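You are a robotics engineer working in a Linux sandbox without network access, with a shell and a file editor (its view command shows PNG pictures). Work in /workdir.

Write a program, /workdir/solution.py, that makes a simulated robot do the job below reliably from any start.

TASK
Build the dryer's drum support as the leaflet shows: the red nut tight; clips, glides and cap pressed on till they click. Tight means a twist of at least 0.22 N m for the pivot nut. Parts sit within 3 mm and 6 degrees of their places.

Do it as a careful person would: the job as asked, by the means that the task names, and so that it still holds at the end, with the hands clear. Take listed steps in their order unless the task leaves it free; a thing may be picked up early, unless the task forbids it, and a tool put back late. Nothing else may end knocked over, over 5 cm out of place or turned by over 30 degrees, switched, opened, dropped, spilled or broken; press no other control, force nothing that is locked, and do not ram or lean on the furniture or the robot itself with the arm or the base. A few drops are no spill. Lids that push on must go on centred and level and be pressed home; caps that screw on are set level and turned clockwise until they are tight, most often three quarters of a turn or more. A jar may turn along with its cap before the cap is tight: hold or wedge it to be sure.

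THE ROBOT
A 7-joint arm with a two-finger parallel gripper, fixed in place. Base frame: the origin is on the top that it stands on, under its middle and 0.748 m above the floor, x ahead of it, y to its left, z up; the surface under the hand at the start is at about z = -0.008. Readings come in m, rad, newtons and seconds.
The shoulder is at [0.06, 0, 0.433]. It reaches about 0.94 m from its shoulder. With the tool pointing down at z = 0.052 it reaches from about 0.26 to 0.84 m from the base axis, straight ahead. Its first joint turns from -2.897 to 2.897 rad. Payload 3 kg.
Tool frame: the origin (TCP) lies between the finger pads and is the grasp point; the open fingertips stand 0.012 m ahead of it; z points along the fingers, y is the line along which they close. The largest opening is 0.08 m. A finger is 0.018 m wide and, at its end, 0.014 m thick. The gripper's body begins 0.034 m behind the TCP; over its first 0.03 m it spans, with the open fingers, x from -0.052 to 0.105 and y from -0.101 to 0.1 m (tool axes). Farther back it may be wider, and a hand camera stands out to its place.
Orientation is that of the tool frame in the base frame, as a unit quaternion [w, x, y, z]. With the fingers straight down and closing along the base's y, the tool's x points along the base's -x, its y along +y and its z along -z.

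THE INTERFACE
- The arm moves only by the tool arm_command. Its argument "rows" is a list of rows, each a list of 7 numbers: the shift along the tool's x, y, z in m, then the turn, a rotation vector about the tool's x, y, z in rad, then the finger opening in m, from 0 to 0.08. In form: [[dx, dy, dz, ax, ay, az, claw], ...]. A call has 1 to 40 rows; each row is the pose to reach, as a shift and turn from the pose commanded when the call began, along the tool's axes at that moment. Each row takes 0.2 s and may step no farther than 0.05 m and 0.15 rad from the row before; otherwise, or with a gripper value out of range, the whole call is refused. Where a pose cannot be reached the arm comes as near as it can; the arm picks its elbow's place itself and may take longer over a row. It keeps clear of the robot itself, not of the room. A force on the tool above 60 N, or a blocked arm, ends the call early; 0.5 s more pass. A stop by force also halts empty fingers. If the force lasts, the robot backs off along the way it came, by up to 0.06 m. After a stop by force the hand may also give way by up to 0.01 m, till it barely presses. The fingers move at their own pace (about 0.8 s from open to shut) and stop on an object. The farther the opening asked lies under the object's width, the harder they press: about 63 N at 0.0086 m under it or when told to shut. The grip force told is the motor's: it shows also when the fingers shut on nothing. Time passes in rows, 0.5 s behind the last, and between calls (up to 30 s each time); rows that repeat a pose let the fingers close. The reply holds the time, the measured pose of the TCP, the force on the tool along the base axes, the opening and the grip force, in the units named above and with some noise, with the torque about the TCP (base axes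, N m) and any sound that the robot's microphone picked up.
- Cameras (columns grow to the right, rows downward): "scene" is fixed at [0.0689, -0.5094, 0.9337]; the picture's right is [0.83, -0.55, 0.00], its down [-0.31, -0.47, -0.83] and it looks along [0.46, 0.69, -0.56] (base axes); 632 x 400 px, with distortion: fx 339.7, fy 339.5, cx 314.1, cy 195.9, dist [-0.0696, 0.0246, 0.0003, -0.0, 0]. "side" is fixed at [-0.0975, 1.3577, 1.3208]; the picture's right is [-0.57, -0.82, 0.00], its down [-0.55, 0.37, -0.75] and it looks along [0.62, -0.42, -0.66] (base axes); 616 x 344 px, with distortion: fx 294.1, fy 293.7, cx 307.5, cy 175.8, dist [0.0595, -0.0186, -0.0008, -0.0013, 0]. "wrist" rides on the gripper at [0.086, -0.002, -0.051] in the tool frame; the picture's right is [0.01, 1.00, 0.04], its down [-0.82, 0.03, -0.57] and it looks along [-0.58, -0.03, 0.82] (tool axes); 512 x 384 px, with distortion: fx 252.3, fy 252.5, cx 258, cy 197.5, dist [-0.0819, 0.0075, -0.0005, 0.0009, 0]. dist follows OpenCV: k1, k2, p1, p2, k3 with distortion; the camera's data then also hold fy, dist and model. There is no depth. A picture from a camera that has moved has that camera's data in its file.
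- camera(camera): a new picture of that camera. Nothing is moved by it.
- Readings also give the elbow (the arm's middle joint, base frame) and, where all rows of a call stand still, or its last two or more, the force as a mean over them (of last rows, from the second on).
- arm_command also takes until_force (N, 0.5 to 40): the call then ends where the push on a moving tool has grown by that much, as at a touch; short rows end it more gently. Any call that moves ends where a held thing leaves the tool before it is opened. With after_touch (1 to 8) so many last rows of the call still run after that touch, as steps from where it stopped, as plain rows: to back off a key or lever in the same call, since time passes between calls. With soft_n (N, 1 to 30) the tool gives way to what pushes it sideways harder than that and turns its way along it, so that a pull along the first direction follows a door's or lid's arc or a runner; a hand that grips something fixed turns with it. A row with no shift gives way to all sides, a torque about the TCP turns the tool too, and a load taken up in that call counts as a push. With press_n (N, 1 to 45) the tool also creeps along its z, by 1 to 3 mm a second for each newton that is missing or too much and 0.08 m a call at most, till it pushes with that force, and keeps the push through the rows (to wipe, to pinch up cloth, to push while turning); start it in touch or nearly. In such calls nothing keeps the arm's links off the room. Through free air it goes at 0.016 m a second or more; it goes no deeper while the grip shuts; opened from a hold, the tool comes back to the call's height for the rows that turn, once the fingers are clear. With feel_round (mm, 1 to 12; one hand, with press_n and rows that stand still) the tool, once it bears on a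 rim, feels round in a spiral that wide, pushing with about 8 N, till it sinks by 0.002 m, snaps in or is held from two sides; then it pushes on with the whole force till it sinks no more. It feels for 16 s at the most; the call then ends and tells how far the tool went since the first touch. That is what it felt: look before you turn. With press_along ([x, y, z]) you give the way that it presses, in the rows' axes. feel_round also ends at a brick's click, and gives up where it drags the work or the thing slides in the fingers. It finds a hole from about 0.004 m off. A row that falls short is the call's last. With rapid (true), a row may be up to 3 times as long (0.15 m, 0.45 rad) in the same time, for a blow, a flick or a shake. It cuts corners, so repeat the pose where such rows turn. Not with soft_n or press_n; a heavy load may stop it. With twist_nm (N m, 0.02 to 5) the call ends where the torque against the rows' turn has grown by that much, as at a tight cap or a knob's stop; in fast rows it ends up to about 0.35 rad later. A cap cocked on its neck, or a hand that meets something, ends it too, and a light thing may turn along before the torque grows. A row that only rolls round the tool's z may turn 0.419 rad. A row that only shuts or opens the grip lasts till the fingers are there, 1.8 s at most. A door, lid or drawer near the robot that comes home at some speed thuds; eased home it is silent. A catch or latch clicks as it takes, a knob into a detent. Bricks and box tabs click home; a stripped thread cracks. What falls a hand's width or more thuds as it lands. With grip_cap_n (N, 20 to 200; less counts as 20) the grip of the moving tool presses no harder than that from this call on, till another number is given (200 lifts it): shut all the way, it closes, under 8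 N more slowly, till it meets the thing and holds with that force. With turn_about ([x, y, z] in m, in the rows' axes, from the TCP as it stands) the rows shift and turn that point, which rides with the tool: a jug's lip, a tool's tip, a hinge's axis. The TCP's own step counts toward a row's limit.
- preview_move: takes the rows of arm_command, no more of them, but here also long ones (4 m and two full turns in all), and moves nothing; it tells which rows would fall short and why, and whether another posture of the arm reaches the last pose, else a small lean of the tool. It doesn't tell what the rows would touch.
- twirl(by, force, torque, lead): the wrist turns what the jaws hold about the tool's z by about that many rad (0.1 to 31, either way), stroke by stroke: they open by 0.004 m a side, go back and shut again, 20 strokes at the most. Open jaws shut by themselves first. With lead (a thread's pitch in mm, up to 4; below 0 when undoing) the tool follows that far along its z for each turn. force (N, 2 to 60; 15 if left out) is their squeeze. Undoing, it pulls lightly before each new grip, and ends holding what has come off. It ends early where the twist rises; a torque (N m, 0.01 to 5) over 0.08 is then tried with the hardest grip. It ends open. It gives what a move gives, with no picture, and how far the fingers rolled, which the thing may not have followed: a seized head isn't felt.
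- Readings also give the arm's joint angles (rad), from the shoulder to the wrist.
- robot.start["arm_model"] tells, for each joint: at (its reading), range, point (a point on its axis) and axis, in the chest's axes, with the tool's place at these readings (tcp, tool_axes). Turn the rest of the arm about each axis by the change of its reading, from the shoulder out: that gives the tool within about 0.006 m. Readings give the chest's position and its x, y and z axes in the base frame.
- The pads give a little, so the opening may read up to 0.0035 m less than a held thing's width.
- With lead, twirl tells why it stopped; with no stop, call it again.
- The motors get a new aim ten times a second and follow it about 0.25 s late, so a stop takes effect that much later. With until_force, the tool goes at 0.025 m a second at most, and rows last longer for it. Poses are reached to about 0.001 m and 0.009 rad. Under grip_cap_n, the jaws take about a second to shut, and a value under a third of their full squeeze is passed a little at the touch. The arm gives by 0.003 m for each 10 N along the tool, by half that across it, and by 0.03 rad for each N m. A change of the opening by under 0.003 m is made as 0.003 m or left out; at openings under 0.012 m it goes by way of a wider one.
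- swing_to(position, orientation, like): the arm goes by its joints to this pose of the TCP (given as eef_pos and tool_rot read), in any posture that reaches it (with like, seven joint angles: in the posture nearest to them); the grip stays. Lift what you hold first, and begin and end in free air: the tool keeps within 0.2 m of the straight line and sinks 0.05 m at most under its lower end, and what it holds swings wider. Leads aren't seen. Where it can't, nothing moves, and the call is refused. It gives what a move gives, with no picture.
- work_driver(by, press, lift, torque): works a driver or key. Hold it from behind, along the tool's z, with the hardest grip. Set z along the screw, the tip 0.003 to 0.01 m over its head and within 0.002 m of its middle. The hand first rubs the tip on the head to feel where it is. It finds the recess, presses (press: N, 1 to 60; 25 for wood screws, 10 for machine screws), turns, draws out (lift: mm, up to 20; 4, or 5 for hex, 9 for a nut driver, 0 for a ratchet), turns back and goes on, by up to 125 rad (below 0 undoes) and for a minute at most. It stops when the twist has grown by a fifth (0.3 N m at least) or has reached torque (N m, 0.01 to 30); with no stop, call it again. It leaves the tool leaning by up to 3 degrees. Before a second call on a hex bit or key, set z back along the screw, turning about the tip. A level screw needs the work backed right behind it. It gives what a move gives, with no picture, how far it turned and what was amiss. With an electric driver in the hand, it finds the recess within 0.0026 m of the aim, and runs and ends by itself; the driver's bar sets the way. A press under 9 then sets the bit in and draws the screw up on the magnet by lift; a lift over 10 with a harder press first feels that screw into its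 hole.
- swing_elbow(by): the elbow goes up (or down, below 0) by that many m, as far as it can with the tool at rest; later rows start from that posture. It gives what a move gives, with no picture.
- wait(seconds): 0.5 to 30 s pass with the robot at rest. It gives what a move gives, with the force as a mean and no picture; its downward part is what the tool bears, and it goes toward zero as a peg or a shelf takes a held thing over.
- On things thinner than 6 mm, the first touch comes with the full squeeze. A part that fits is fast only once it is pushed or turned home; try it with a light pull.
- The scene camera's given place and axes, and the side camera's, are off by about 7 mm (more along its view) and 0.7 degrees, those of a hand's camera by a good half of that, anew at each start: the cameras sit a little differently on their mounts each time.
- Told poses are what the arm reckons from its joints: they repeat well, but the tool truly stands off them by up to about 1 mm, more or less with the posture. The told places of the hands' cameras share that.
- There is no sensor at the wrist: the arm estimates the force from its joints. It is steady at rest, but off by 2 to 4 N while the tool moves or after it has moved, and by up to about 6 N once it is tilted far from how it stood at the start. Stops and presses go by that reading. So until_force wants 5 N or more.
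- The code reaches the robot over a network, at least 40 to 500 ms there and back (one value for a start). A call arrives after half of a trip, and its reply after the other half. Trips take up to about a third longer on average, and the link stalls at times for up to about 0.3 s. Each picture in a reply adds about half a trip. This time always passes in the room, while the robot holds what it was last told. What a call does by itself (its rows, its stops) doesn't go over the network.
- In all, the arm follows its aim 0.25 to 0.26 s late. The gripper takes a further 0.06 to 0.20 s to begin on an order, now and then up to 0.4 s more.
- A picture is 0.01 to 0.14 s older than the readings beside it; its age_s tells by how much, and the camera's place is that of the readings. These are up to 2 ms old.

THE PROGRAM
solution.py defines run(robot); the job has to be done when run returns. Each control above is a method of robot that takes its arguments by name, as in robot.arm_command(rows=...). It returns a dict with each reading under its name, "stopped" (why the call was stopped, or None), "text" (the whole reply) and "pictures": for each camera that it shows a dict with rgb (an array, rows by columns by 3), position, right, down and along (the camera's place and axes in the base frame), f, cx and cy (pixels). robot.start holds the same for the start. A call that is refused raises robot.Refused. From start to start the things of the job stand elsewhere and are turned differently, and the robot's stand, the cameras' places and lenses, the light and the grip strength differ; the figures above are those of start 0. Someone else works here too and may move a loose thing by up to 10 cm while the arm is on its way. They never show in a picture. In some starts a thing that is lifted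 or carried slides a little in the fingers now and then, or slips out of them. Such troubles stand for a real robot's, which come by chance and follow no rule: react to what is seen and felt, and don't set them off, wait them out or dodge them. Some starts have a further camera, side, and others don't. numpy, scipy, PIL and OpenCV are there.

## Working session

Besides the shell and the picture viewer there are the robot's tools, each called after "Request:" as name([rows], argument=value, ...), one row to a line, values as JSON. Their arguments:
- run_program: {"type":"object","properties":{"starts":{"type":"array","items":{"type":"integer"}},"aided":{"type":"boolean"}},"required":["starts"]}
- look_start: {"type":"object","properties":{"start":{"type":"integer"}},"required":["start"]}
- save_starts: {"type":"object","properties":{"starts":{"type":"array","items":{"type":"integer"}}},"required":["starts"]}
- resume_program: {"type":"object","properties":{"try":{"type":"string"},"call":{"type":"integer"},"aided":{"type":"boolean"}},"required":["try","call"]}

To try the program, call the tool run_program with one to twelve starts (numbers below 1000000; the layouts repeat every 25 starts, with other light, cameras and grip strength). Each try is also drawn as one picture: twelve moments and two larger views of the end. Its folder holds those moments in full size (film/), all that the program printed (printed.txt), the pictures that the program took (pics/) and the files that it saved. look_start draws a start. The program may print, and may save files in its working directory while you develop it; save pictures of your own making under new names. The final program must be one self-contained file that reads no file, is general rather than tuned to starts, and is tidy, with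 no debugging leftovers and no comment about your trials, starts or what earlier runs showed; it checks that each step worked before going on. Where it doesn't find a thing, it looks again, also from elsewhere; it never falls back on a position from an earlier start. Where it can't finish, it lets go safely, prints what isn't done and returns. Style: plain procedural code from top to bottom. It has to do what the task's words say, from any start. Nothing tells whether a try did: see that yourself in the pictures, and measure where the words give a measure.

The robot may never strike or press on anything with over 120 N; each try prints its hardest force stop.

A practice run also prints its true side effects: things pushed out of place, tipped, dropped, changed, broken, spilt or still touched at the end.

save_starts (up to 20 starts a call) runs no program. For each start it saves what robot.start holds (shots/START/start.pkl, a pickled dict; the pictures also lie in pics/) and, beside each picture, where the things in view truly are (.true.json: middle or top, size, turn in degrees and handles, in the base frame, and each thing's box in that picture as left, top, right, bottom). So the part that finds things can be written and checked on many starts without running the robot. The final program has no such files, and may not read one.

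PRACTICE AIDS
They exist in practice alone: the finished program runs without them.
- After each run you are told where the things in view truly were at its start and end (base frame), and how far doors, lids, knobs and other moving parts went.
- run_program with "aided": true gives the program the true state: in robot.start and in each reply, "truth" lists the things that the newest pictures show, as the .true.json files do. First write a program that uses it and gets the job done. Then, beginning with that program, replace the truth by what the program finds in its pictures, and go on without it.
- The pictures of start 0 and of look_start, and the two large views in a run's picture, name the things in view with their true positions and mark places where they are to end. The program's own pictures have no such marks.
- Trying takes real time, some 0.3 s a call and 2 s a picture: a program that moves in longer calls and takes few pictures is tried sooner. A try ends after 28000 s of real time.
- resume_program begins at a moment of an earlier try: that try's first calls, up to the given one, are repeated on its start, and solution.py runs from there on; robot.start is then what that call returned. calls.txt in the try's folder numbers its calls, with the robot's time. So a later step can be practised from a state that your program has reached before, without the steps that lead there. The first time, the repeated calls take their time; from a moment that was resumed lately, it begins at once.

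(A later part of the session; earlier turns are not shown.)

```bash
cd /workdir && cat src/00_head.py src/10_arm.py src/20_camera.py
```

```text
"""Builds the dryer's drum support.

The wrist camera surveys the table and fits edge models of the board, the
bracket, the leaflet, the basket and the loose parts. The parts are then put on
in the leaflet's order; each is looked at closely before it is taken, in the
fingers, and in its place. Lengths are in m, angles in rad, poses are 4 x 4.
"""
from itertools import product
from types import SimpleNamespace as Record

import cv2
import numpy as np
from scipy.spatial import ConvexHull
from scipy.spatial.transform import Rotation

MM = 0.001
X, Y, Z = np.eye(3)
inv = np.linalg.inv
norm = np.linalg.norm


class Setback(Exception):
    """A step did not work; the text says what was seen or felt."""


def others(things, without):
    return [thing for thing in things if not any(thing is other for other in without)]


# ---------------------------------------------------------------- geometry

def turned(vector):
    """The pose that turns by a rotation vector."""
    pose = np.eye(4)
    pose[:3, :3] = cv2.Rodrigues(np.asarray(vector, float))[0]
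    return pose


def shifted(vector):
    pose = np.eye(4)
    pose[:3, 3] = vector
    return pose


def placed(pose, position):
    """The same orientation at another position."""
    pose = pose.copy()
    pose[:3, 3] = position
    return pose


def carry(pose, points):
    """Points of a frame, as seen from outside it."""
    return np.asarray(points, float) @ pose[:3, :3].T + pose[:3, 3]


def turn_of(pose):
    return Rotation.from_matrix(pose[..., :3, :3]).as_rotvec()


def unit(vectors):
    return vectors / np.maximum(norm(vectors, axis=-1, keepdims=True), 1e-12)


def angle_between(a, b):
    return float(np.arccos(np.clip(unit(a) @ unit(b), -1, 1)))


def heading(vector):
    return float(np.arctan2(vector[1], vector[0]))


def pointing_down(yaw, lean=0.0):
    """A tool orientation with the camera's side toward yaw; a lean over 0 raises the camera."""
    return turned(Z * yaw) @ turned(X * np.pi) @ turned(Y * lean)


def box_points(low, high, spacing):
    """Points on the faces of a box."""
    axes = [np.linspace(a, b, int(np.ceil((b - a) / spacing)) + 1) for a, b in zip(low, high)]
    points = np.array(list(product(*axes)))
    return points[(np.isclose(points, low) | np.isclose(points, high)).any(axis=1)]


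def block(pose, low, high, rounding=0.0):
    """An obstacle: a box in a frame, with its upright edges rounded."""
    low, high = np.asarray(low, float), np.asarray(high, float)
    return Record(pose=pose @ shifted((low + high) / 2), half=(high - low) / 2, rounding=rounding)


def distance_to(obstacle, points):
    local = np.abs((points - obstacle.pose[:3, 3]) @ obstacle.pose[:3, :3]) - obstacle.half
    x, y, z = local[..., 0] + obstacle.rounding, local[..., 1] + obstacle.rounding, local[..., 2]
    side = np.hypot(np.maximum(x, 0), np.maximum(y, 0)) + np.minimum(np.maximum(x, y), 0) - obstacle.rounding
    return np.hypot(np.maximum(side, 0), np.maximum(z, 0)) + np.minimum(np.maximum(side, z), 0)


def clearance(obstacles, points, radii=0.0, enough=0.04):
    """For each set of points (or balls) the least distance to an obstacle, up to `enough`."""
    least = np.full(len(points), enough)
    middles = points.mean(axis=1)
    spans = (norm(points - middles[:, None], axis=2) + radii).max(axis=1)
    for obstacle in obstacles:
        near = distance_to(obstacle, middles) - spans < least
        if near.any():
            least[near] = np.minimum(least[near], (distance_to(obstacle, points[near]) - radii).min(axis=1))
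    return least
# ---------------------------------------------------------------- the arm

OPEN = 0.08


def read_arm(start):
    model, chest = start["arm_model"], np.array(start["chest position"])
    tool = shifted(chest + model["tcp"])
    tool[:3, :3] = Rotation.from_matrix(np.array(model["tool_axes"]).T).as_matrix()
    low, high = np.array(model["range"]).T
    return Record(at=np.array(model["at"]), points=chest + model["point"], axes=unit(np.array(model["axis"])),
                  tool=tool, low=low + 0.02, high=high - 0.02, shoulder=chest + model["point"][0])


def forward(arm, joints):
    """Tool poses, joint points and joint axes for rows of joint angles."""
    frame = np.tile(np.eye(4), (len(joints), 1, 1))
    points, axes = [], []
    for angle, point, axis in zip((joints - arm.at).T, arm.points, arm.axes):
        points.append(frame[:, :3, :3] @ point + frame[:, :3, 3])
        axes.append(frame[:, :3, :3] @ axis)
        step = np.tile(np.eye(4), (len(joints), 1, 1))
        step[:, :3, :3] = Rotation.from_rotvec(angle[:, None] * axis).as_matrix()
        step[:, :3, 3] = point - step[:, :3, :3] @ point
        frame = frame @ step
    return frame @ arm.tool, np.stack(points, axis=1), np.stack(axes, axis=1)


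def solve_joints(arm, poses, seeds, rounds=40):
    """Joint angles near the seeds for the tool poses, and which of them reach."""
    joints = np.clip(seeds, arm.low, arm.high)
    todo = np.arange(len(joints))
    for _ in range(rounds):
        tools, points, axes = forward(arm, joints[todo])
        error = np.hstack([poses[todo, :3, 3] - tools[:, :3, 3],
                           0.3 * turn_of(poses[todo, :3, :3] @ tools[:, :3, :3].transpose(0, 2, 1))])
        columns = np.concatenate([np.cross(axes, tools[:, None, :3, 3] - points), 0.3 * axes], axis=2)
        off = norm(error, axis=1) > 0.2 * MM
        todo, error, columns = todo[off], error[off], columns[off]
        if not len(todo):
            break
        damping = (1e-5 + 0.03 * norm(error, axis=1))[:, None, None] * np.eye(6)
        for _ in range(2):
            step = (columns @ np.linalg.solve(columns.transpose(0, 2, 1) @ columns + damping, error[..., None]))[..., 0]
            columns[(joints[todo] <= arm.low) & (step < 0) | (joints[todo] >= arm.high) & (step > 0)] = 0
        step /= np.maximum(1, np.abs(step).max(axis=1, keepdims=True) / 0.4)
        joints[todo] = np.clip(joints[todo] + step, arm.low, arm.high)
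    return joints, ~np.isin(np.arange(len(joints)), todo)


def postures(arm, poses):
    """Postures that reach the poses, with the forearm rolled in several ways: (index of the pose, joints)."""
    seeds = []
    for pose, roll in product(poses, (0.0, 1.2, -1.2, 2.4, -2.4)):
        out = pose[:3, 3] - 0.2 * pose[:3, 2] - arm.shoulder
        far = np.clip((norm(out[:2]) - 0.3) / 0.45, 0, 1)
        middle = (arm.low[6] + arm.high[6]) / 2
        last = (heading(out) - heading(pose[:3, 1]) + np.pi / 2 - roll - middle + np.pi) % (2 * np.pi) - np.pi + middle
        seeds.append([heading(out), 0.2 + 0.7 * far, 0, 2.7 - 1.2 * far, roll, 0.4 * np.cos(roll), last])
    index = np.repeat(np.arange(len(poses)), len(seeds) // len(poses))
    joints, reached = solve_joints(arm, poses[index], np.array(seeds))
    return index[reached], joints[reached]


def strain(arm, joints):
    """How awkward postures are: near a joint's end, stretched out or twisted."""
    room = np.minimum(joints - arm.low, arm.high - joints)
    return ((np.maximum(0, 1 - room / 0.2) ** 2).sum(axis=1) + 2 * np.maximum(0, 0.95 - joints[:, 3])
            + 0.25 * np.abs(joints[:, 4]) + 0.2 * np.abs(joints[:, 2]))


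def hand_points(mount):
    """Points on the gripper's body, the box on its back and the camera."""
    body = box_points((-0.032, -0.103, -0.105), (0.032, 0.103, -0.034), 0.013)
    body[:, 0] *= np.interp(body[:, 2], (-0.09, -0.034), (1, 0.66))
    back = box_points((-0.053, -0.017, -0.085), (-0.025, 0.017, -0.036), 0.012)
    camera = carry(mount, box_points((-0.016, -0.016, -0.031), (0.016, 0.016, 0.001), 0.011))
    palm = box_points((-0.016, -0.096, -0.034), (0.016, 0.096, -0.034), 0.009)
    stalk = np.linspace((0.03, 0, -0.08), mount[:3, 3], 7)
    return np.vstack([body, palm, back, camera, stalk])


FINGER_POINTS = np.vstack([box_points((-0.009, 0, -0.006), (0.009, 0.014, 0.012), 0.005),
                           box_points((-0.010, 0.012, -0.034), (0.010, 0.026, -0.02), 0.01)])


def finger_points(gap):
    finger = FINGER_POINTS + Y * gap / 2
    return np.vstack([finger, finger * (1, -1, 1)])


def swept(poses, points):
    return points @ poses[:, :3, :3].transpose(0, 2, 1) + poses[:, None, :3, 3]


def link_clearance(job, obstacles, joints):
    """Clearance of the forearm and wrist, taken as balls."""
    tools, points, axes = forward(job.arm, joints)
    wrist, forearm, across = points[:, 4], axes[:, 4], axes[:, 5]
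    balls = [(wrist - back * forearm + out * across, radius) for back, out, radius in (
        (0, 0, 0.06), (0, 0.075, 0.058), (0.09, 0.07, 0.045), (0.18, 0.02, 0.07), (0.28, 0, 0.07), (0.38, 0, 0.09))]
    balls += [(tools[:, :3, 3] - back * tools[:, :3, 2], 0.055) for back in (0.13, 0.19, 0.25)]
    return clearance(obstacles, np.stack([ball[0] for ball in balls], axis=1), np.array([ball[1] for ball in balls]))


def tool_clearance(job, obstacles, tools):
    """Clearance of the hand with its fingers as they stand and with what it holds."""
    tips = finger_points(job.gap)
    if job.held:
        tips = np.vstack([tips, carry(job.in_hand, job.held.shape.points[::5] * job.held.size)])
    return np.minimum(clearance(obstacles, swept(tools, job.hand)), clearance(obstacles, swept(tools, tips)))


def arm_clearance(job, obstacles, joints):
    return np.minimum(tool_clearance(job, obstacles, forward(job.arm, joints)[0]),
                      link_clearance(job, obstacles, joints))


def blocks_of(thing):
    return [block(thing.pose @ frame, low * thing.size, high * thing.size, rounding * thing.size[0])
            for frame, low, high, rounding in thing.shape.blocks]


def obstacles_of(job, without=(), unseen=0.0):
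    """The table, with room for unseen things, and all that is known to stand on it but for what is in the hand."""
    table = block(np.eye(4), (-2, -2, -1), (2, 2, job.table + unseen))
    return sum(map(blocks_of, others(job.things, [job.held, *without])), [table])


def note(job, reply):
    """Keeps the readings of a reply."""
    w, x, y, z = reply["tool_rot"]
    job.tool = shifted(reply["eef_pos"])
    job.tool[:3, :3] = Rotation.from_quat([x, y, z, w]).as_matrix()
    job.joints = np.array(reply["joint angles"])
    job.gap = reply["finger_gap"]
    job.clicked |= any(sound in str(reply.get("heard")) for sound in ("snap", "click"))
    return reply


def move(job, *goals, step=0.02, grip=None, rest=0, **options):
    """Takes the tool along straight lines through the goals, by `step` a row, then rests for some rows."""
    if grip is not None:
        job.grip = float(np.clip(grip, 0, OPEN))
    rows, last = [], np.zeros(6)
    for goal in goals:
        change = inv(job.tool) @ goal
        row = np.concatenate([change[:3, 3], turn_of(change)])
        count = int(max(norm((row - last)[:3]) / step, norm((row - last)[3:]) / 0.1)) + 1
        rows += list(np.linspace(last, row, count + 1)[1:])
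        last = row
    rows = [row.tolist() + [job.grip] for row in rows + [last] * rest]
    return note(job, job.robot.arm_command(rows=rows, **options))


def way_is_free(job, obstacles, way):
    """Whether swings through these postures keep clear; close to its ends a way may be as tight as they are."""
    legs = [np.linspace(a, b, int(np.abs(b - a).max() / 0.03) + 6) for a, b in zip(way, way[1:])]
    tracks = [forward(job.arm, leg)[0][:, :3, 3] for leg in legs]
    for track in tracks:
        if (track[:, 2].min() < min(track[0, 2], track[-1, 2]) - 0.035
                or norm(track - np.linspace(track[0], track[-1], len(track)), axis=1).max() > 0.16):
            return False
    free = arm_clearance(job, obstacles, np.vstack(legs))
    gone = np.concatenate([[0], np.cumsum(norm(np.diff(np.vstack(tracks), axis=0), axis=1))])
    wanted = np.minimum(min(free[0] - MM, 0.008) + 0.12 * gone, min(free[-1] - MM, 0.008) + 0.12 * (gone[-1] - gone))
    return bool((free >= np.minimum(wanted, 0.018)).all())


def raised(job, joints, height):
    """A like posture with the tool higher and nearer to the middle of the arm's reach."""
    tool = forward(job.arm, joints[None])[0][0]
    out = (tool[:3, 3] - job.arm.shoulder) * (1, 1, 0)
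    shift = Z * height + unit(out) * np.clip(np.clip(norm(out), 0.35, 0.7) - norm(out), -height, height) / 2
    return solve_joints(job.arm, (shifted(shift) @ tool)[None], joints[None])[0][0]


def ways(job, goal):
    """Ways to a posture, the plain ones first."""
    start = job.joints
    yield [start, goal]
    for height in (0.05, 0.1, 0.18, 0.3):
        for share in (0.5, 0.0, 1.0):
            yield [start, raised(job, start + share * (goal - start), height), goal]
        first, last = raised(job, start, height), raised(job, goal, height)
        yield [start, first, last, goal]
        yield [start, first, raised(job, (first + last) / 2, height), last, goal]


def swing(job, joints, tool, tries=3):
    """Swings to a posture on a free way; tells whether it got there."""
    obstacles = obstacles_of(job, unseen=job.unseen)
    way = next((way for way in ways(job, joints) if way_is_free(job, obstacles, way)), None)
    if way is None:
        return False
    poses, job.way_back = list(forward(job.arm, np.array(way))[0][1:-1]) + [tool], None
    for like, pose in zip(way[1:], poses):
        x, y, z, w = Rotation.from_matrix(pose[:3, :3]).as_quat().tolist()
        try:
            reply = job.robot.swing_to(position=pose[:3, 3].tolist(), orientation=[w, x, y, z], like=like.tolist())
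        except job.robot.Refused:
            # Rows can still get the arm out of a posture from which it will not swing.
            some = (like - job.joints) * min(1, 0.7 / np.abs(like - job.joints).max())
            move(job, *forward(job.arm, np.linspace(job.joints, job.joints + some, 5)[1:])[0], step=0.03)
            return tries > 1 and swing(job, joints, tool, tries - 1)
        if note(job, reply)["stopped"]:
            raise Setback(f"a swing was stopped: {reply['stopped']}")
    return True


def go_to_best(job, tools, costs, margin=0.015):
    """Swings to the best of these tool poses that is free and in reach; tells whether there was one."""
    tools, costs, obstacles = np.array(tools), np.array(costs), obstacles_of(job, unseen=job.unseen)
    free = tool_clearance(job, obstacles, tools) > margin
    if not free.any():
        return False
    tools, costs = tools[free], costs[free]
    index, joints = postures(job.arm, tools)
    if not len(index):
        return False
    costs = costs[index] + strain(job.arm, joints) + 0.1 * np.abs(joints - job.joints).max(axis=1)
    free = link_clearance(job, obstacles, joints) > margin
    order = [k for k in np.argsort(costs) if free[k]]
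    return any(swing(job, joints[k], tools[index[k]]) for k in order[:24:3])
# ---------------------------------------------------------------- pictures

def told_pose(picture):
    pose = shifted(picture["position"])
    axes = np.column_stack([picture["right"], picture["down"], picture["along"]])
    pose[:3, :3] = Rotation.from_matrix(axes).as_matrix()
    return pose


def make_view(job, picture, on_wrist):
    """A picture with its lens and, for the wrist camera, the tool's pose and the opening."""
    lens = np.array([[picture["f"], 0, picture["cx"]], [0, picture.get("fy", picture["f"]), picture["cy"]], [0, 0, 1]])
    told = told_pose(picture)
    return Record(rgb=np.asarray(picture["rgb"]), lens=lens, dist=np.array(picture.get("dist", np.zeros(5)), float),
                  told=told, tool=told @ inv(job.told_mount) if on_wrist else None, gap=job.gap, maps={})


def camera_pose(job, view):
    return view.told if view.tool is None else view.tool @ job.mount


def take_view(job):
    view = make_view(job, job.robot.camera(camera="wrist")["pictures"]["wrist"], True)
    job.tool = view.tool
    return view


def to_pixels(view, points):
    """Pixels of points given in the camera's frame; those far outside its field stay outside."""
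    depth = np.maximum(points[..., 2], 1e-4)
    x, y = np.clip(points[..., 0] / depth, -9, 9), np.clip(points[..., 1] / depth, -9, 9)
    k1, k2, p1, p2, k3 = view.dist
    r = np.minimum(x * x + y * y, 3.0)
    gain = 1 + r * (k1 + r * (k2 + r * k3))
    bent = np.stack([x * gain + 2 * p1 * x * y + p2 * (r + 2 * x * x),
                     y * gain + 2 * p2 * x * y + p1 * (r + 2 * y * y)], axis=-1)
    return bent * view.lens.diagonal()[:2] + view.lens[:2, 2]


def project(job, view, points):
    return to_pixels(view, carry(inv(camera_pose(job, view)), points))


def inside(view, pixels, border=3):
    return ((pixels >= border) & (pixels <= np.array(view.rgb.shape[1::-1]) - 1 - border)).all(axis=-1)


def sample(image, pixels):
    """The image's values at a table of pixels."""
    return cv2.remap(image, pixels.astype(np.float32), None, cv2.INTER_LINEAR, borderMode=cv2.BORDER_REPLICATE)


def fingers_in(view):
    sides = () if view.tool is None else (0, np.pi)
    return [new_thing("finger", view.tool @ turned(Z * side) @ shifted(Y * view.gap / 2)) for side in sides]


def outline_of(job, view, things):
    """1 where the picture shows one of the things, else 0."""
    outline = np.zeros(view.rgb.shape[:2], np.uint8)
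    for thing in things:
        for hull in thing.shape.hulls:
            pixels = project(job, view, carry(thing.pose, hull.corners * thing.size))
            cv2.fillConvexPoly(outline, cv2.convexHull(np.rint(pixels).astype(np.int32)), 1)
    return outline


def open_field(job, view):
    """1 where the picture is not covered by the fingers, else 0."""
    if "field" not in view.maps:
        view.maps["field"] = 1 - cv2.dilate(outline_of(job, view, fingers_in(view)), np.ones((7, 7), np.uint8))
    return view.maps["field"]


def plan_view(job, view, image, points):
    """The image's values at a grid of points in the room, and which of them it shows."""
    pixels = project(job, view, points)
    return sample(image, pixels), inside(view, pixels) & (sample(open_field(job, view), pixels) > 0)


def flat_grid(frame, half_x, half_y, spacing):
    x, y = np.meshgrid(np.arange(-half_x, half_x, spacing), np.arange(-half_y, half_y, spacing))
    return carry(frame, np.stack([x, y, 0 * x], axis=-1))


def look_at(job, point, distance, slant=0.0, side=None, firmly=1.0):
    """A picture of a point from about this distance, this slant from the vertical and this side, or None."""
    upright = np.arcsin(-job.mount[0, 2])
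    screens = [thing for thing in job.things if thing.kind in ("stand", "leaflet", "basket")]
    tools, costs = [], []
    for yaw, more, farther in product(np.arange(-8, 8) * np.pi / 8, (0, -0.25, 0.25, 0.5), (1, 1.35, 1.8)):
        tool = pointing_down(yaw + (side or 0.0), upright - slant - more)
        tools.append(placed(tool, point - carry(tool @ job.mount, Z * distance * farther)))
        around = point + level(circle(0.02, count=4), 0)
        hidden = sum(hidden_by(thing, around, (tools[-1] @ job.mount)[:3, 3]).sum() for thing in screens)
        costs.append(2 * abs(more) + 2 * (farther - 1) + 0.7 * hidden + (0 if side is None else firmly * abs(yaw)))
    return take_view(job) if go_to_best(job, tools, costs) else None


def new_job(robot):
    arm = read_arm(robot.start)
    mount = inv(arm.tool) @ told_pose(robot.start["pictures"]["wrist"])
    job = Record(robot=robot, arm=arm, told_mount=mount, mount=mount, hand=hand_points(mount), grip=OPEN,
                 table=0.0, unseen=0.0, things=[new_thing("stand", np.eye(4))], held=None, in_hand=None, white=None,
                 scale=1.0, failed=[], blanks=[], last_seen=[], clicked=False, way_back=None)
    note(job, robot.start)
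    return job
```

```bash
cd /workdir && cat src/30_shapes.py src/31_models.py src/40_fit.py src/50_find.py
```

```text
# ---------------------------------------------------------------- shapes, in mm at their usual size

def circle(radius, x=0.0, y=0.0, count=36):
    angles = np.arange(count) * 2 * np.pi / count
    return np.column_stack([x + radius * np.cos(angles), y + radius * np.sin(angles)])


def rectangle(length, width, x=0.0, y=0.0):
    return np.array([(1, 1), (-1, 1), (-1, -1), (1, -1)]) * (length / 2, width / 2) + (x, y)


def rounded(corners, radius):
    points = np.vstack([circle(radius, x, y, 24) for x, y in corners])
    return points[ConvexHull(points).vertices]


def level(outline, z):
    return np.column_stack([outline, np.full(len(outline), z)])


def prism(outline, bottom, top):
    return np.vstack([level(outline, bottom), level(outline, top)])


def post(radius, bottom, top, x=0.0, y=0.0, chamfer=1.0):
    return np.vstack([prism(circle(radius, x, y), bottom, top - chamfer), level(circle(radius - chamfer, x, y), top)])


def make_shape(solids, marks=(), spacing=1.2, round_solids=(), drawn=99):
    """A model from convex solids, with the edges of the first `drawn` and of marks (closed lines on a face)."""
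    lines, hulls, blocks = [], [], []
    for number, points in enumerate(solids):
        hull = ConvexHull(points)
        for face, neighbours in enumerate(hull.neighbors):
            for other in neighbours[neighbours > face]:
                one, two = hull.equations[[face, other], :3]
                if one @ two < 0.9999 and number < drawn:
                    lines.append((*points[np.intersect1d(hull.simplices[face], hull.simplices[other])],
                                  one, two, one @ two < 0.8))
        low, high = points.min(axis=0) * MM, points.max(axis=0) * MM
        hulls.append(Record(corners=points * MM, planes=np.unique(hull.equations.round(6), axis=0) * (1, 1, 1, MM),
                            middle=(low + high) / 2, span=norm(high - low) / 2))
        blocks.append((np.eye(4), low, high, (high - low)[:2].min() / 2 * (number in round_solids)))
    for points, normal in marks:
        lines += [(a, b, normal, normal, True) for a, b in zip(points, np.roll(points, 1, axis=0))]
    rows = []
    for a, b, one, two, sharp in lines:
        count = int(np.ceil(norm(b - a) / spacing))
        rows += [((a + (b - a) * (k + 0.5) / count) * MM, (b - a) / count * MM, one, two, sharp) for k in range(count)]
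    points, steps, one, two, sharp = map(np.array, zip(*rows))
    corners = np.vstack(solids) * MM
    return Record(points=points, steps=steps, one=one, two=two, sharp=sharp, hulls=hulls, blocks=blocks,
                  corners=corners, height=corners[:, 2].max(), radius=norm(corners[:, :2], axis=1).max())


def ring_shape(radius, height, bore):
    return make_shape([prism(circle(radius), 0, height)],
                      [(level(circle(bore), height), Z), (level(circle(bore), 0), -Z)], round_solids=[0])
PLATE = 14.0
AXLES, TABS, STUD, PIN = [(-105, 30), (105, 30)], [(-28, 50), (28, 50)], (-45, -42), (-5, -42)
ARM_HOLES, ARM_AXLE, ARM_THICK = (-47.5, -7.5), 47.5, 8.0
MAT, TUB, STICK = (681, 261), rounded(rectangle(184, 222), 25), 8.0
TRIANGLE = rounded(circle(13.1, count=3), 3.6)

SHEET = placed(turned(X * 1.049), (0, -95.5, 6.3))
SHEET_FRAMES = [rectangle(403, 261, 0, 137.5), rectangle(403, 87, 0, 137.5), rectangle(101, 261, -50.5, 137.5),
                rectangle(101, 261, 151, 137.5)]

SHAPES = {
    "stand": make_shape([prism(rectangle(347, 346, -26.5, 43), 68, 101), prism(circle(125), -30, 68),
                         prism(rounded(rectangle(95, 20, 17), 70), 102, 500), prism(circle(50, -150, 170), 102, 1500)],
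                        spacing=500, round_solids=[1, 2, 3]),
    "finger": make_shape([prism(rectangle(18, 14, 0, 7.5), -6, 10),
                          np.vstack([level(rectangle(18, 7, 0, 12), -5), level(rectangle(21, 9, 0, 22.5), -22)]),
                          prism(rectangle(22, 15, 0, 19.5), -42, -21)], spacing=50),
    "board": make_shape([prism(rectangle(692, 272), 0, 9.5)], [(level(rectangle(*MAT), 9.5), Z)], spacing=10, drawn=0),
    "leaflet": make_shape([np.vstack([carry(SHEET, prism(rectangle(421, 300, 0, 150), -3, 0)),
                                      level(rectangle(420, 1, 0, 96), 0)])],
                          [(carry(SHEET, level(frame, 0)), SHEET[:3, 2]) for frame in SHEET_FRAMES], spacing=12),
    "basket": make_shape([prism(TUB, 59, 60), prism(TUB, 0, 59), prism(rectangle(150, 110), 60, 95),
                          prism(rectangle(110, 70), 95, 118)], spacing=8, drawn=1),
    "stick": make_shape([prism(rectangle(8, 50), 0, STICK)], spacing=50),
    "plate": make_shape([prism(rectangle(300, 150), PLATE - 1, PLATE)], spacing=15),
    "bracket": make_shape(
        [prism(rectangle(299.4, 149.4), 3.4, PLATE - 0.1)] + [post(6, PLATE, 70.2, *at, chamfer=1.2) for at in AXLES]
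        + [post(3.9, PLATE, 38.6, *STUD), post(4, PLATE, 25.5, *PIN)]
        + [prism(rectangle(18.3, 3, *at), PLATE, 23.6) for at in TABS], spacing=2.5, round_solids=[1, 2, 3, 4]),
    "glide": make_shape([prism(rectangle(32, 16), 0, 14), prism(rectangle(29.8, 13.8), 14, 17.6)],
                        [(level(rectangle(19, 3.6), 0), -Z)]),
    "spacer": ring_shape(11, 12, 6.4),
    "roller": make_shape([prism(circle(37), 0, 18), prism(circle(13.1), 15, 30)],
                         [(level(circle(6.3), 30), Z), (level(circle(28), 18), Z),
                          (level(circle(6.3), 0), -Z), (level(circle(28), 0), -Z)], spacing=2.5, round_solids=[0, 1]),
    "washer": ring_shape(14, 3, 6.4),
    "clip": make_shape([prism(TRIANGLE, 0, 9)], [(level(circle(6.0), 9), Z), (level(circle(6.0), 0), -Z)]),
    "idler arm": make_shape([prism(rectangle(127, 28), 0, ARM_THICK), post(5, ARM_THICK, 40, ARM_AXLE)],
                            [(level(circle(4.4, x), z), up) for x in ARM_HOLES for z, up in ((ARM_THICK, Z), (0, -Z))],
                            spacing=2.0, round_solids=[1]),
    "nut": make_shape([prism(circle(15), 6, 17), prism(circle(9), 0, 6)],
                      [(level(circle(4), 17), Z), (level(circle(4), 0), -Z)], round_solids=[0, 1]),
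    "pulley": make_shape([prism(circle(26), 19, 22), prism(circle(22), 3, 19), prism(circle(26), 0, 3)],
                         [(level(circle(5.3), 22), Z), (level(circle(5.3), 0), -Z)], spacing=2.5, round_solids=[0, 1, 2]),
    "cap": make_shape([np.vstack([prism(circle(10), 0, 12.5), level(circle(7.2), 14.3), level(circle(3.6), 15.6)])],
                      [(level(circle(5), 0), -Z)], round_solids=[0]),
}
SHAPES["basket"].blocks[:2] = [(np.eye(4), np.array([-120, -139, 0]) * MM, np.array([120, 139, 61]) * MM, 0.025)]
SHAPES["leaflet"].blocks = [(np.eye(4), np.array([-213, y, 0]) * MM, np.array([213, 98, z]) * MM, 0)
                            for y, z in ((-100, 8), (-10, 150))]
SHAPES["leaflet"].blocks.append((placed(SHEET, SHEET[:3, 3] * MM), np.array([-213, 0, -45]) * MM,
                                 np.array([213, 303, 3]) * MM, 0))


# The leaflet's steps in their order: each part's place on the bracket and the top of the post that takes it, in mm.
IDLER = (STUD[0] - ARM_HOLES[0], STUD[1])
IDLER_AXLE = (IDLER[0] + ARM_AXLE, IDLER[1])
STEPS = [("glide", TABS, PLATE, 24), ("spacer", AXLES, PLATE, 70), ("roller", AXLES, 26, 70), ("washer", AXLES, 56, 70),
         ("clip", AXLES, 60, 70), ("idler arm", [IDLER], PLATE, 39), ("nut", [STUD], 22, 39),
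         ("pulley", [IDLER_AXLE], 22, 54), ("cap", [IDLER_AXLE], 44, 54)]
SEATS = [Record(kind=kind, place=np.array([*at, height]) * MM, yaw=np.pi / 2 * (kind == "clip"), post=(top - height) * MM)
         for kind, places, height, top in STEPS for at in places]
# ---------------------------------------------------------------- fitting edge models to pictures

def new_thing(kind, pose, size=1.0, gripped=False):
    return Record(kind=kind, shape=SHAPES[kind], pose=pose, size=np.ones(3) * size, seat=None, gripped=gripped)


def middle_of(thing):
    return carry(thing.pose, Z * thing.shape.height * thing.size / 2)


def slopes(view):
    """How brightness and colour change from pixel to pixel, to the right and downward."""
    if "slopes" not in view.maps:
        mixed = view.rgb.astype(np.float32) @ np.float32([[0.3, 0.7, 0.3], [0.55, -0.7, 0.3], [0.15, 0, -0.6]])
        smooth = cv2.GaussianBlur(mixed, (0, 0), 0.6)
        view.maps["slopes"] = [cv2.Scharr(smooth, -1, dx, dy) / 32 for dx, dy in ((1, 0), (0, 1))]
    return view.maps["slopes"]


def edge_strength(view, pixels, normals):
    """The strength of edges across the normals, at a row of pixels for each of them."""
    right, down = (sample(slope, pixels) for slope in slopes(view))
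    nx, ny = normals[:, None, :1], normals[:, None, 1:]
    return np.sqrt(np.maximum(((right * nx + down * ny) ** 2 - (right * ny - down * nx) ** 2).sum(axis=-1), 0))


def hidden_by(thing, points, eye):
    """Which points of the room the thing hides from the eye."""
    into = inv(thing.pose)
    points, eye = carry(into, points) / thing.size, carry(into, eye) / thing.size
    rays, far, hidden = unit(eye - points), norm(eye - points, axis=1), np.zeros(len(points), bool)
    for hull in thing.shape.hulls:
        near = np.flatnonzero(norm(np.cross(hull.middle - points, rays), axis=1) < hull.span)
        if len(near):
            outside = points[near] @ hull.planes[:, :3].T + hull.planes[:, 3] + 0.05 * MM
            rate = rays[near] @ hull.planes[:, :3].T + 1e-12
            enter = np.where(rate < 0, -outside / rate, 0).max(axis=1)
            hidden[near] |= enter < np.where(rate > 0, -outside / rate, far[near, None]).min(axis=1)
    return hidden


def seen_edges(job, view, thing, covers=()):
    """The thing's edge points that face the camera: where they lie, their normals and lengths in the picture."""
    shape, camera = thing.shape, camera_pose(job, view)
    rays = carry(inv(thing.pose), camera[:3, 3]) / thing.size - shape.points
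    one, two = (shape.one * rays).sum(axis=1) > 0, (shape.two * rays).sum(axis=1) > 0
    index = np.flatnonzero((one != two) | (one & shape.sharp))
    for cover in [thing] + others(covers, [thing]) + (fingers_in(view) if thing.gripped else []):
        index = index[~hidden_by(cover, carry(thing.pose, shape.points[index] * thing.size), camera[:3, 3])]
    into, local = inv(camera) @ thing.pose, shape.points[index] * thing.size
    pixels = to_pixels(view, carry(into, local))
    along = to_pixels(view, carry(into, local + shape.steps[index] * thing.size)) - pixels
    shown = inside(view, pixels)
    if not thing.gripped:
        columns, rows = np.rint(pixels[shown]).astype(int).T
        shown[shown] = open_field(job, view)[rows, columns] > 0
    return Record(local=local[shown], into=into, pixels=pixels[shown], normals=unit(along[shown, ::-1] * (1, -1)),
                  lengths=norm(along[shown], axis=1), share=shown.mean() if len(shown) else 0.0)


def nearest_edges(view, edges, reach):
    """For each edge point how far along its normal the picture's edge lies, in pixels, and how clear it is."""
    offsets = np.arange(-reach - 1.5, reach + 1.6, 0.5)
    strength = edge_strength(view, edges.pixels[:, None] + offsets[:, None] * edges.normals[:, None], edges.normals)
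    centre = strength[:, 2:-2]
    peaks = centre * ((centre >= strength[:, 1:-3]) & (centre > strength[:, 3:-1]))
    rows, best = np.arange(len(peaks)), np.argmax(np.sqrt(peaks) * np.exp(-0.8 * (offsets[2:-2] / reach) ** 2), axis=1)
    before, top, after = (strength[rows, best + k] for k in (0, 2, 4))
    offset = offsets[best + 2] + np.clip((after - before) / np.maximum(4 * top - 2 * before - 2 * after, 1e-6), -0.6, 0.6)
    return offset, peaks[rows, best] ** 2 / (peaks[rows, best] ** 2 + 9)


def edge_rates(view, edges):
    """How the edge points move along their normals as the thing turns, shifts and grows, and as the camera moves."""
    seen = carry(edges.into, edges.local)
    by_camera = np.column_stack([((to_pixels(view, seen + 1e-5 * axis) - edges.pixels) * edges.normals).sum(axis=1)
                                 for axis in np.eye(3)]) / 1e-5
    by_thing = by_camera @ edges.into[:3, :3]
    growth = by_thing * edges.local
    return (np.column_stack([np.cross(edges.local, by_thing), by_thing, growth, growth.sum(axis=1)]),
            -np.column_stack([np.cross(seen, by_camera), by_camera]))


def freedom(tilt=0.0, turn=0.0, slide=0.0, rise=0.0, stretch=(0, 0, 0), grow=0.0):
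    """How far a fit may readily take a thing, along its own axes."""
    return np.maximum([tilt, tilt, turn, slide, slide, rise, *stretch, grow], 1e-7)


def fit(job, things, views, freedoms, reaches=(4, 3, 2, 1.5, 1.5), covers=(), camera=None):
    """Moves the things, and the wrist camera's mount if it has a freedom, till their edges meet the pictures'."""
    weights = np.concatenate([*freedoms, (freedom() if camera is None else camera)[:6]]) ** -2.0
    total = np.zeros(len(weights))
    for reach in reaches:
        tables = []
        for (number, thing), view in product(enumerate(things), views):
            edges = seen_edges(job, view, thing, covers)
            if len(edges.pixels) > 5:
                rates = np.zeros((len(edges.pixels), len(weights)))
                rates[:, 10 * number:10 * number + 10], rates[:, -6:] = edge_rates(view, edges)
                offset, clear = nearest_edges(view, edges, reach)
                tables.append((rates, offset, clear * np.minimum(edges.lengths, 4) / 3))
        if not tables:
            return
        rates, offset, trust = map(np.concatenate, zip(*tables))
        step = np.zeros(len(weights))
        for width in (0.7, 0.45, 0.3):
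            weighted = rates.T * trust / (1 + ((offset - rates @ step) / (width * reach)) ** 2)
            step = np.linalg.solve(weighted @ rates + np.diag(weights), weighted @ offset - weights * total)
        total += step
        for thing, change in zip(things, step[:-6].reshape(-1, 10)):
            thing.pose = thing.pose @ placed(turned(change[:3]), change[3:6])
            thing.size = thing.size * (1 + change[6:9] + change[9])
        if camera is not None:
            job.mount = job.mount @ placed(turned(step[-6:-3]), step[-3:])


def edge_lengths(job, thing, views, covers=()):
    """The length of the thing's edges that the pictures bear out, and of all that they should show, in pixels."""
    met, length = 0.0, 1e-9
    for view in views:
        edges = seen_edges(job, view, thing, covers)
        if len(edges.pixels) > 5:
            offset, clear = nearest_edges(view, edges, 2)
            met += (edges.lengths * clear * np.exp(-0.5 * offset ** 2)).sum()
            length += edges.lengths.sum()
    return met, length


def edge_match(job, thing, views, covers=()):
    met, length = edge_lengths(job, thing, views, covers)
    return met / length


def evidence(job, thing, views, covers=()):
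    """For a choice between poses: edges that are borne out speak for one, the others against it."""
    met, length = edge_lengths(job, thing, views, covers)
    return met ** 2.5 / length ** 2
# ---------------------------------------------------------------- finding things

HUES = {"red": (-0.1, 0.7), "orange": (-1.03, 0.3), "yellow": (-1.38, 0.22), "green": (-2.92, 0.55), "blue": (2.27, 0.5)}


def ramp(value, zero, one):
    return np.clip((value - zero) / (one - zero), 0, 1)


def brightest(view):
    """The colour of the light and plain parts of a picture."""
    pixels = view.rgb[::4, ::4].reshape(-1, 3).astype(float) + 1
    plain = pixels[(pixels.min(axis=1) > 0.75 * pixels.max(axis=1)) & (pixels.max(axis=1) < 250)]
    plain = plain if len(plain) > 100 else pixels
    return np.median(plain[plain.sum(axis=1) >= np.percentile(plain.sum(axis=1), 60)], axis=0)


def tint(job, view, name):
    """From 0 to 1, how much each pixel has the named colour."""
    if name not in view.maps:
        white = brightest(view) if job.white is None or view.tool is None else job.white
        rgb = cv2.GaussianBlur(view.rgb.astype(np.float32), (0, 0), 0.7) / white.astype(np.float32) + 0.04
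        warm, cool, light = np.log(rgb[..., 0] / rgb[..., 1]), np.log(rgb[..., 2] / rgb[..., 1]), rgb.mean(axis=2)
        if name in HUES:
            hue, width = HUES[name]
            off = np.abs((np.arctan2(cool, warm) - hue + np.pi) % (2 * np.pi) - np.pi)
            least = 0.14 if name == "green" else 0.2
            view.maps[name] = ramp(off, 1.3 * width, 0.7 * width) * ramp(np.hypot(warm, cool), least, 1.6 * least)
        elif name == "black":
            view.maps[name] = ramp(light, 0.55, 0.42) * ramp(np.hypot(warm + 0.02, cool - 0.08), 0.26, 0.16)
        else:
            view.maps[name] = ramp(light, 0.25, 0.4) * ramp(np.hypot(warm, cool - 0.03), 0.24, 0.14)
    return view.maps[name]


def edge_maps(view, slack):
    """For eight directions, from 0 to 1, whether an edge lies within about `slack` pixels."""
    if ("edges", slack) not in view.maps:
        right, down = slopes(view)
        straight, crossed = (right ** 2 - down ** 2).sum(axis=2), 2 * (right * down).sum(axis=2)
        power, direction = np.hypot(straight, crossed), np.arctan2(crossed, straight)
        maps = []
        for angle in np.arange(8) * np.pi / 4:
            found = (power / (power + 12) * ramp(np.cos(direction - angle), 0.5, 0.9)).astype(np.float32)
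            found = cv2.GaussianBlur(cv2.dilate(found, np.ones((2 * slack - 1, 2 * slack - 1))), (0, 0), 0.6 * slack)
            found[[0, -1]] = found[:, [0, -1]] = 0.3
            maps.append(found)
        view.maps["edges", slack] = np.array(maps, np.float16)
    return view.maps["edges", slack]


def search(job, guesses, views, shifts, slack):
    """Shifts each guess to where most of its edges meet edges of the pictures; gives the guesses' scores."""
    scores = []
    for guess in guesses:
        score = np.zeros(len(shifts))
        for view in views:
            edges = seen_edges(job, view, guess)
            if len(edges.pixels) > 5:
                along = np.cumsum(edges.lengths)
                some = np.searchsorted(along, (np.arange(56) + 0.5) / 56 * along[-1])
                points = carry(edges.into, edges.local[some]) + (shifts @ camera_pose(job, view)[:3, :3])[:, None]
                pixels = np.clip(np.rint(to_pixels(view, points)), 0, np.array(view.rgb.shape[1::-1]) - 1).astype(int)
                direction = np.rint(np.arctan2(*edges.normals[some].T[::-1]) * 8 / np.pi).astype(int) % 8
                met = edge_maps(view, slack)[direction, pixels[..., 1], pixels[..., 0]].mean(axis=1, dtype=float)
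                score += edges.share * (met - 0.3)
        guess.pose = shifted(shifts[np.argmax(score)]) @ guess.pose
        scores.append(score.max() / len(views))
    return np.array(scores)


def flat_shifts(reach, spacing):
    steps = np.arange(-round(reach / spacing), round(reach / spacing) + 1) * spacing
    return np.array([(x, y, 0) for x, y in product(steps, steps)])


def best_of(guesses, scores, count):
    return [guesses[k] for k in np.argsort(-np.array(scores))[:count]]


def rough_board(job, views):
    """The board as the rectangle round the green that the pictures show on the table, or None."""
    grid = flat_grid(shifted((0.35, 0, job.table + 0.01)), 0.7, 1.0, 0.004)
    green = np.zeros(grid.shape[:2], np.uint8)
    for view in views:
        values, shown = plan_view(job, view, tint(job, view, "green"), grid)
        green |= shown & (values > 0.5)
    green = cv2.morphologyEx(green, cv2.MORPH_OPEN, np.ones((4, 4)))
    count, labels, stats, _ = cv2.connectedComponentsWithStats(green)
    areas = stats[1:, cv2.CC_STAT_AREA]
    if count < 2 or areas.max() < 400:
        return None
    points = grid[np.isin(labels, 1 + np.flatnonzero(areas > 0.15 * areas.max()))]
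    (x, y), sides, degrees = cv2.minAreaRect(points[:, :2].astype(np.float32))
    yaw = np.radians(degrees) + (np.pi / 2 if sides[0] < sides[1] else 0)
    return new_thing("board", placed(turned(Z * yaw), (x, y, job.table)),
                     np.array([max(sides) / MM / MAT[0], min(sides) / MM / MAT[1], 1]))


def board_half(job):
    return job.board.shape.corners.max(axis=0) * job.board.size


def find_bracket(job, views):
    """The bracket: first the rectangle of its plate, then which way round its posts stand."""
    guesses = [new_thing("plate", job.board.pose @ placed(turned(Z * yaw), Z * 0.008), size)
               for yaw, size in product(np.arange(40) * np.pi / 40, (0.94, 1.0, 1.06))]
    guesses = best_of(guesses, search(job, guesses, views[:1], flat_shifts(0.24, 0.01), 3), 10)
    search(job, guesses, views, flat_shifts(0.015, 0.003), 2)
    for guess in guesses:
        fit(job, [guess], views, [freedom(0.03, 0.1, 0.01, 0.01, grow=0.03)], (7, 5, 4, 3))
    plate = max(guesses, key=lambda guess: search(job, [guess], views, np.zeros((1, 3)), 2)[0])
    guesses = [new_thing("bracket", plate.pose @ turned(Z * yaw), plate.size) for yaw in (0, np.pi)]
    return max(guesses, key=lambda guess: search(job, [guess], views, np.zeros((1, 3)), 2)[0])


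def find_leaflet(job, views):
    """The leaflet stands beside one of the board's long sides and faces it."""
    guesses = [new_thing("leaflet", job.board.pose @ turned(Z * side) @ placed(turned(Z * yaw), (x, 0.33, 0)))
               for side, x, yaw in product((0, np.pi), (-0.12, 0, 0.12), np.arange(-7, 8) * 0.05)]
    guesses = best_of(guesses, search(job, guesses, views, flat_shifts(0.09, 0.007), 2), 6)
    for guess in guesses:
        fit(job, [guess], views, [freedom(0, 0.05, 0.01)], (6, 4, 3, 2))
    return max(guesses, key=lambda guess: edge_match(job, guess, views, job.things))


def find_basket(job, views):
    """The basket stands off the board's left end, as seen when facing the leaflet."""
    guesses = [new_thing("basket", job.board.pose @ placed(turned(Z * yaw), (-0.5, 0.13, 0)), size)
               for size, yaw in product((0.94, 1.0, 1.06), np.arange(-5, 6) * 0.07)]
    guesses = [new_thing("basket", guess.pose, np.array([wide, long, 1]))
               for guess in best_of(guesses, search(job, guesses, views, flat_shifts(0.11, 0.005), 2), 2)
               for wide, long in product(np.arange(0.9, 1.11, 0.04), repeat=2)]
    guesses = best_of(guesses, search(job, guesses, views, flat_shifts(0.032, 0.004), 2), 5)
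    for guess in guesses:
        fit(job, [guess], views, [freedom(0, 0.03, 0.01, 0, (0.02, 0.02, 0.04))], (6, 4, 3, 2, 2), job.things)
    return max(guesses, key=lambda guess: edge_match(job, guess, views, job.things))


def carry_along(job, before):
    """What sits on the bracket goes where the bracket has gone."""
    for part in job.things:
        if part.seat:
            part.pose = job.bracket.pose @ inv(before) @ part.pose


def seems_moved(job, thing, view):
    edges = seen_edges(job, view, thing, job.things)
    return edges.lengths.sum() > 150 and edge_match(job, thing, [view], job.things) < 0.38


def find_again(job, thing, views):
    """Finds the bracket, the leaflet or the basket near where it was."""
    covers = [other for other in others(job.things, [thing]) if not other.seat]
    guesses = [new_thing(thing.kind, thing.pose @ turned(Z * yaw), thing.size) for yaw in np.arange(-14, 15) * 0.05]
    guesses = best_of(guesses, search(job, guesses, views, flat_shifts(0.12, 0.005), 2), 4)
    guesses.append(new_thing(thing.kind, thing.pose, thing.size))
    free = freedom(0.03, 0.05, 0.01, 0.005) if thing is job.bracket else freedom(0, 0.05, 0.01)
    for guess in guesses:
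        fit(job, [guess], views, [free], (7, 5, 4, 3, 2, 1.5), covers)
    before = job.bracket.pose
    was = thing.pose  #dev
    thing.pose = max(guesses, key=lambda guess: edge_match(job, guess, views, covers)).pose
    carry_along(job, before)
    keep(job, "again " + thing.kind, views[-1], [thing], inv(was) @ thing.pose)  #dev
```

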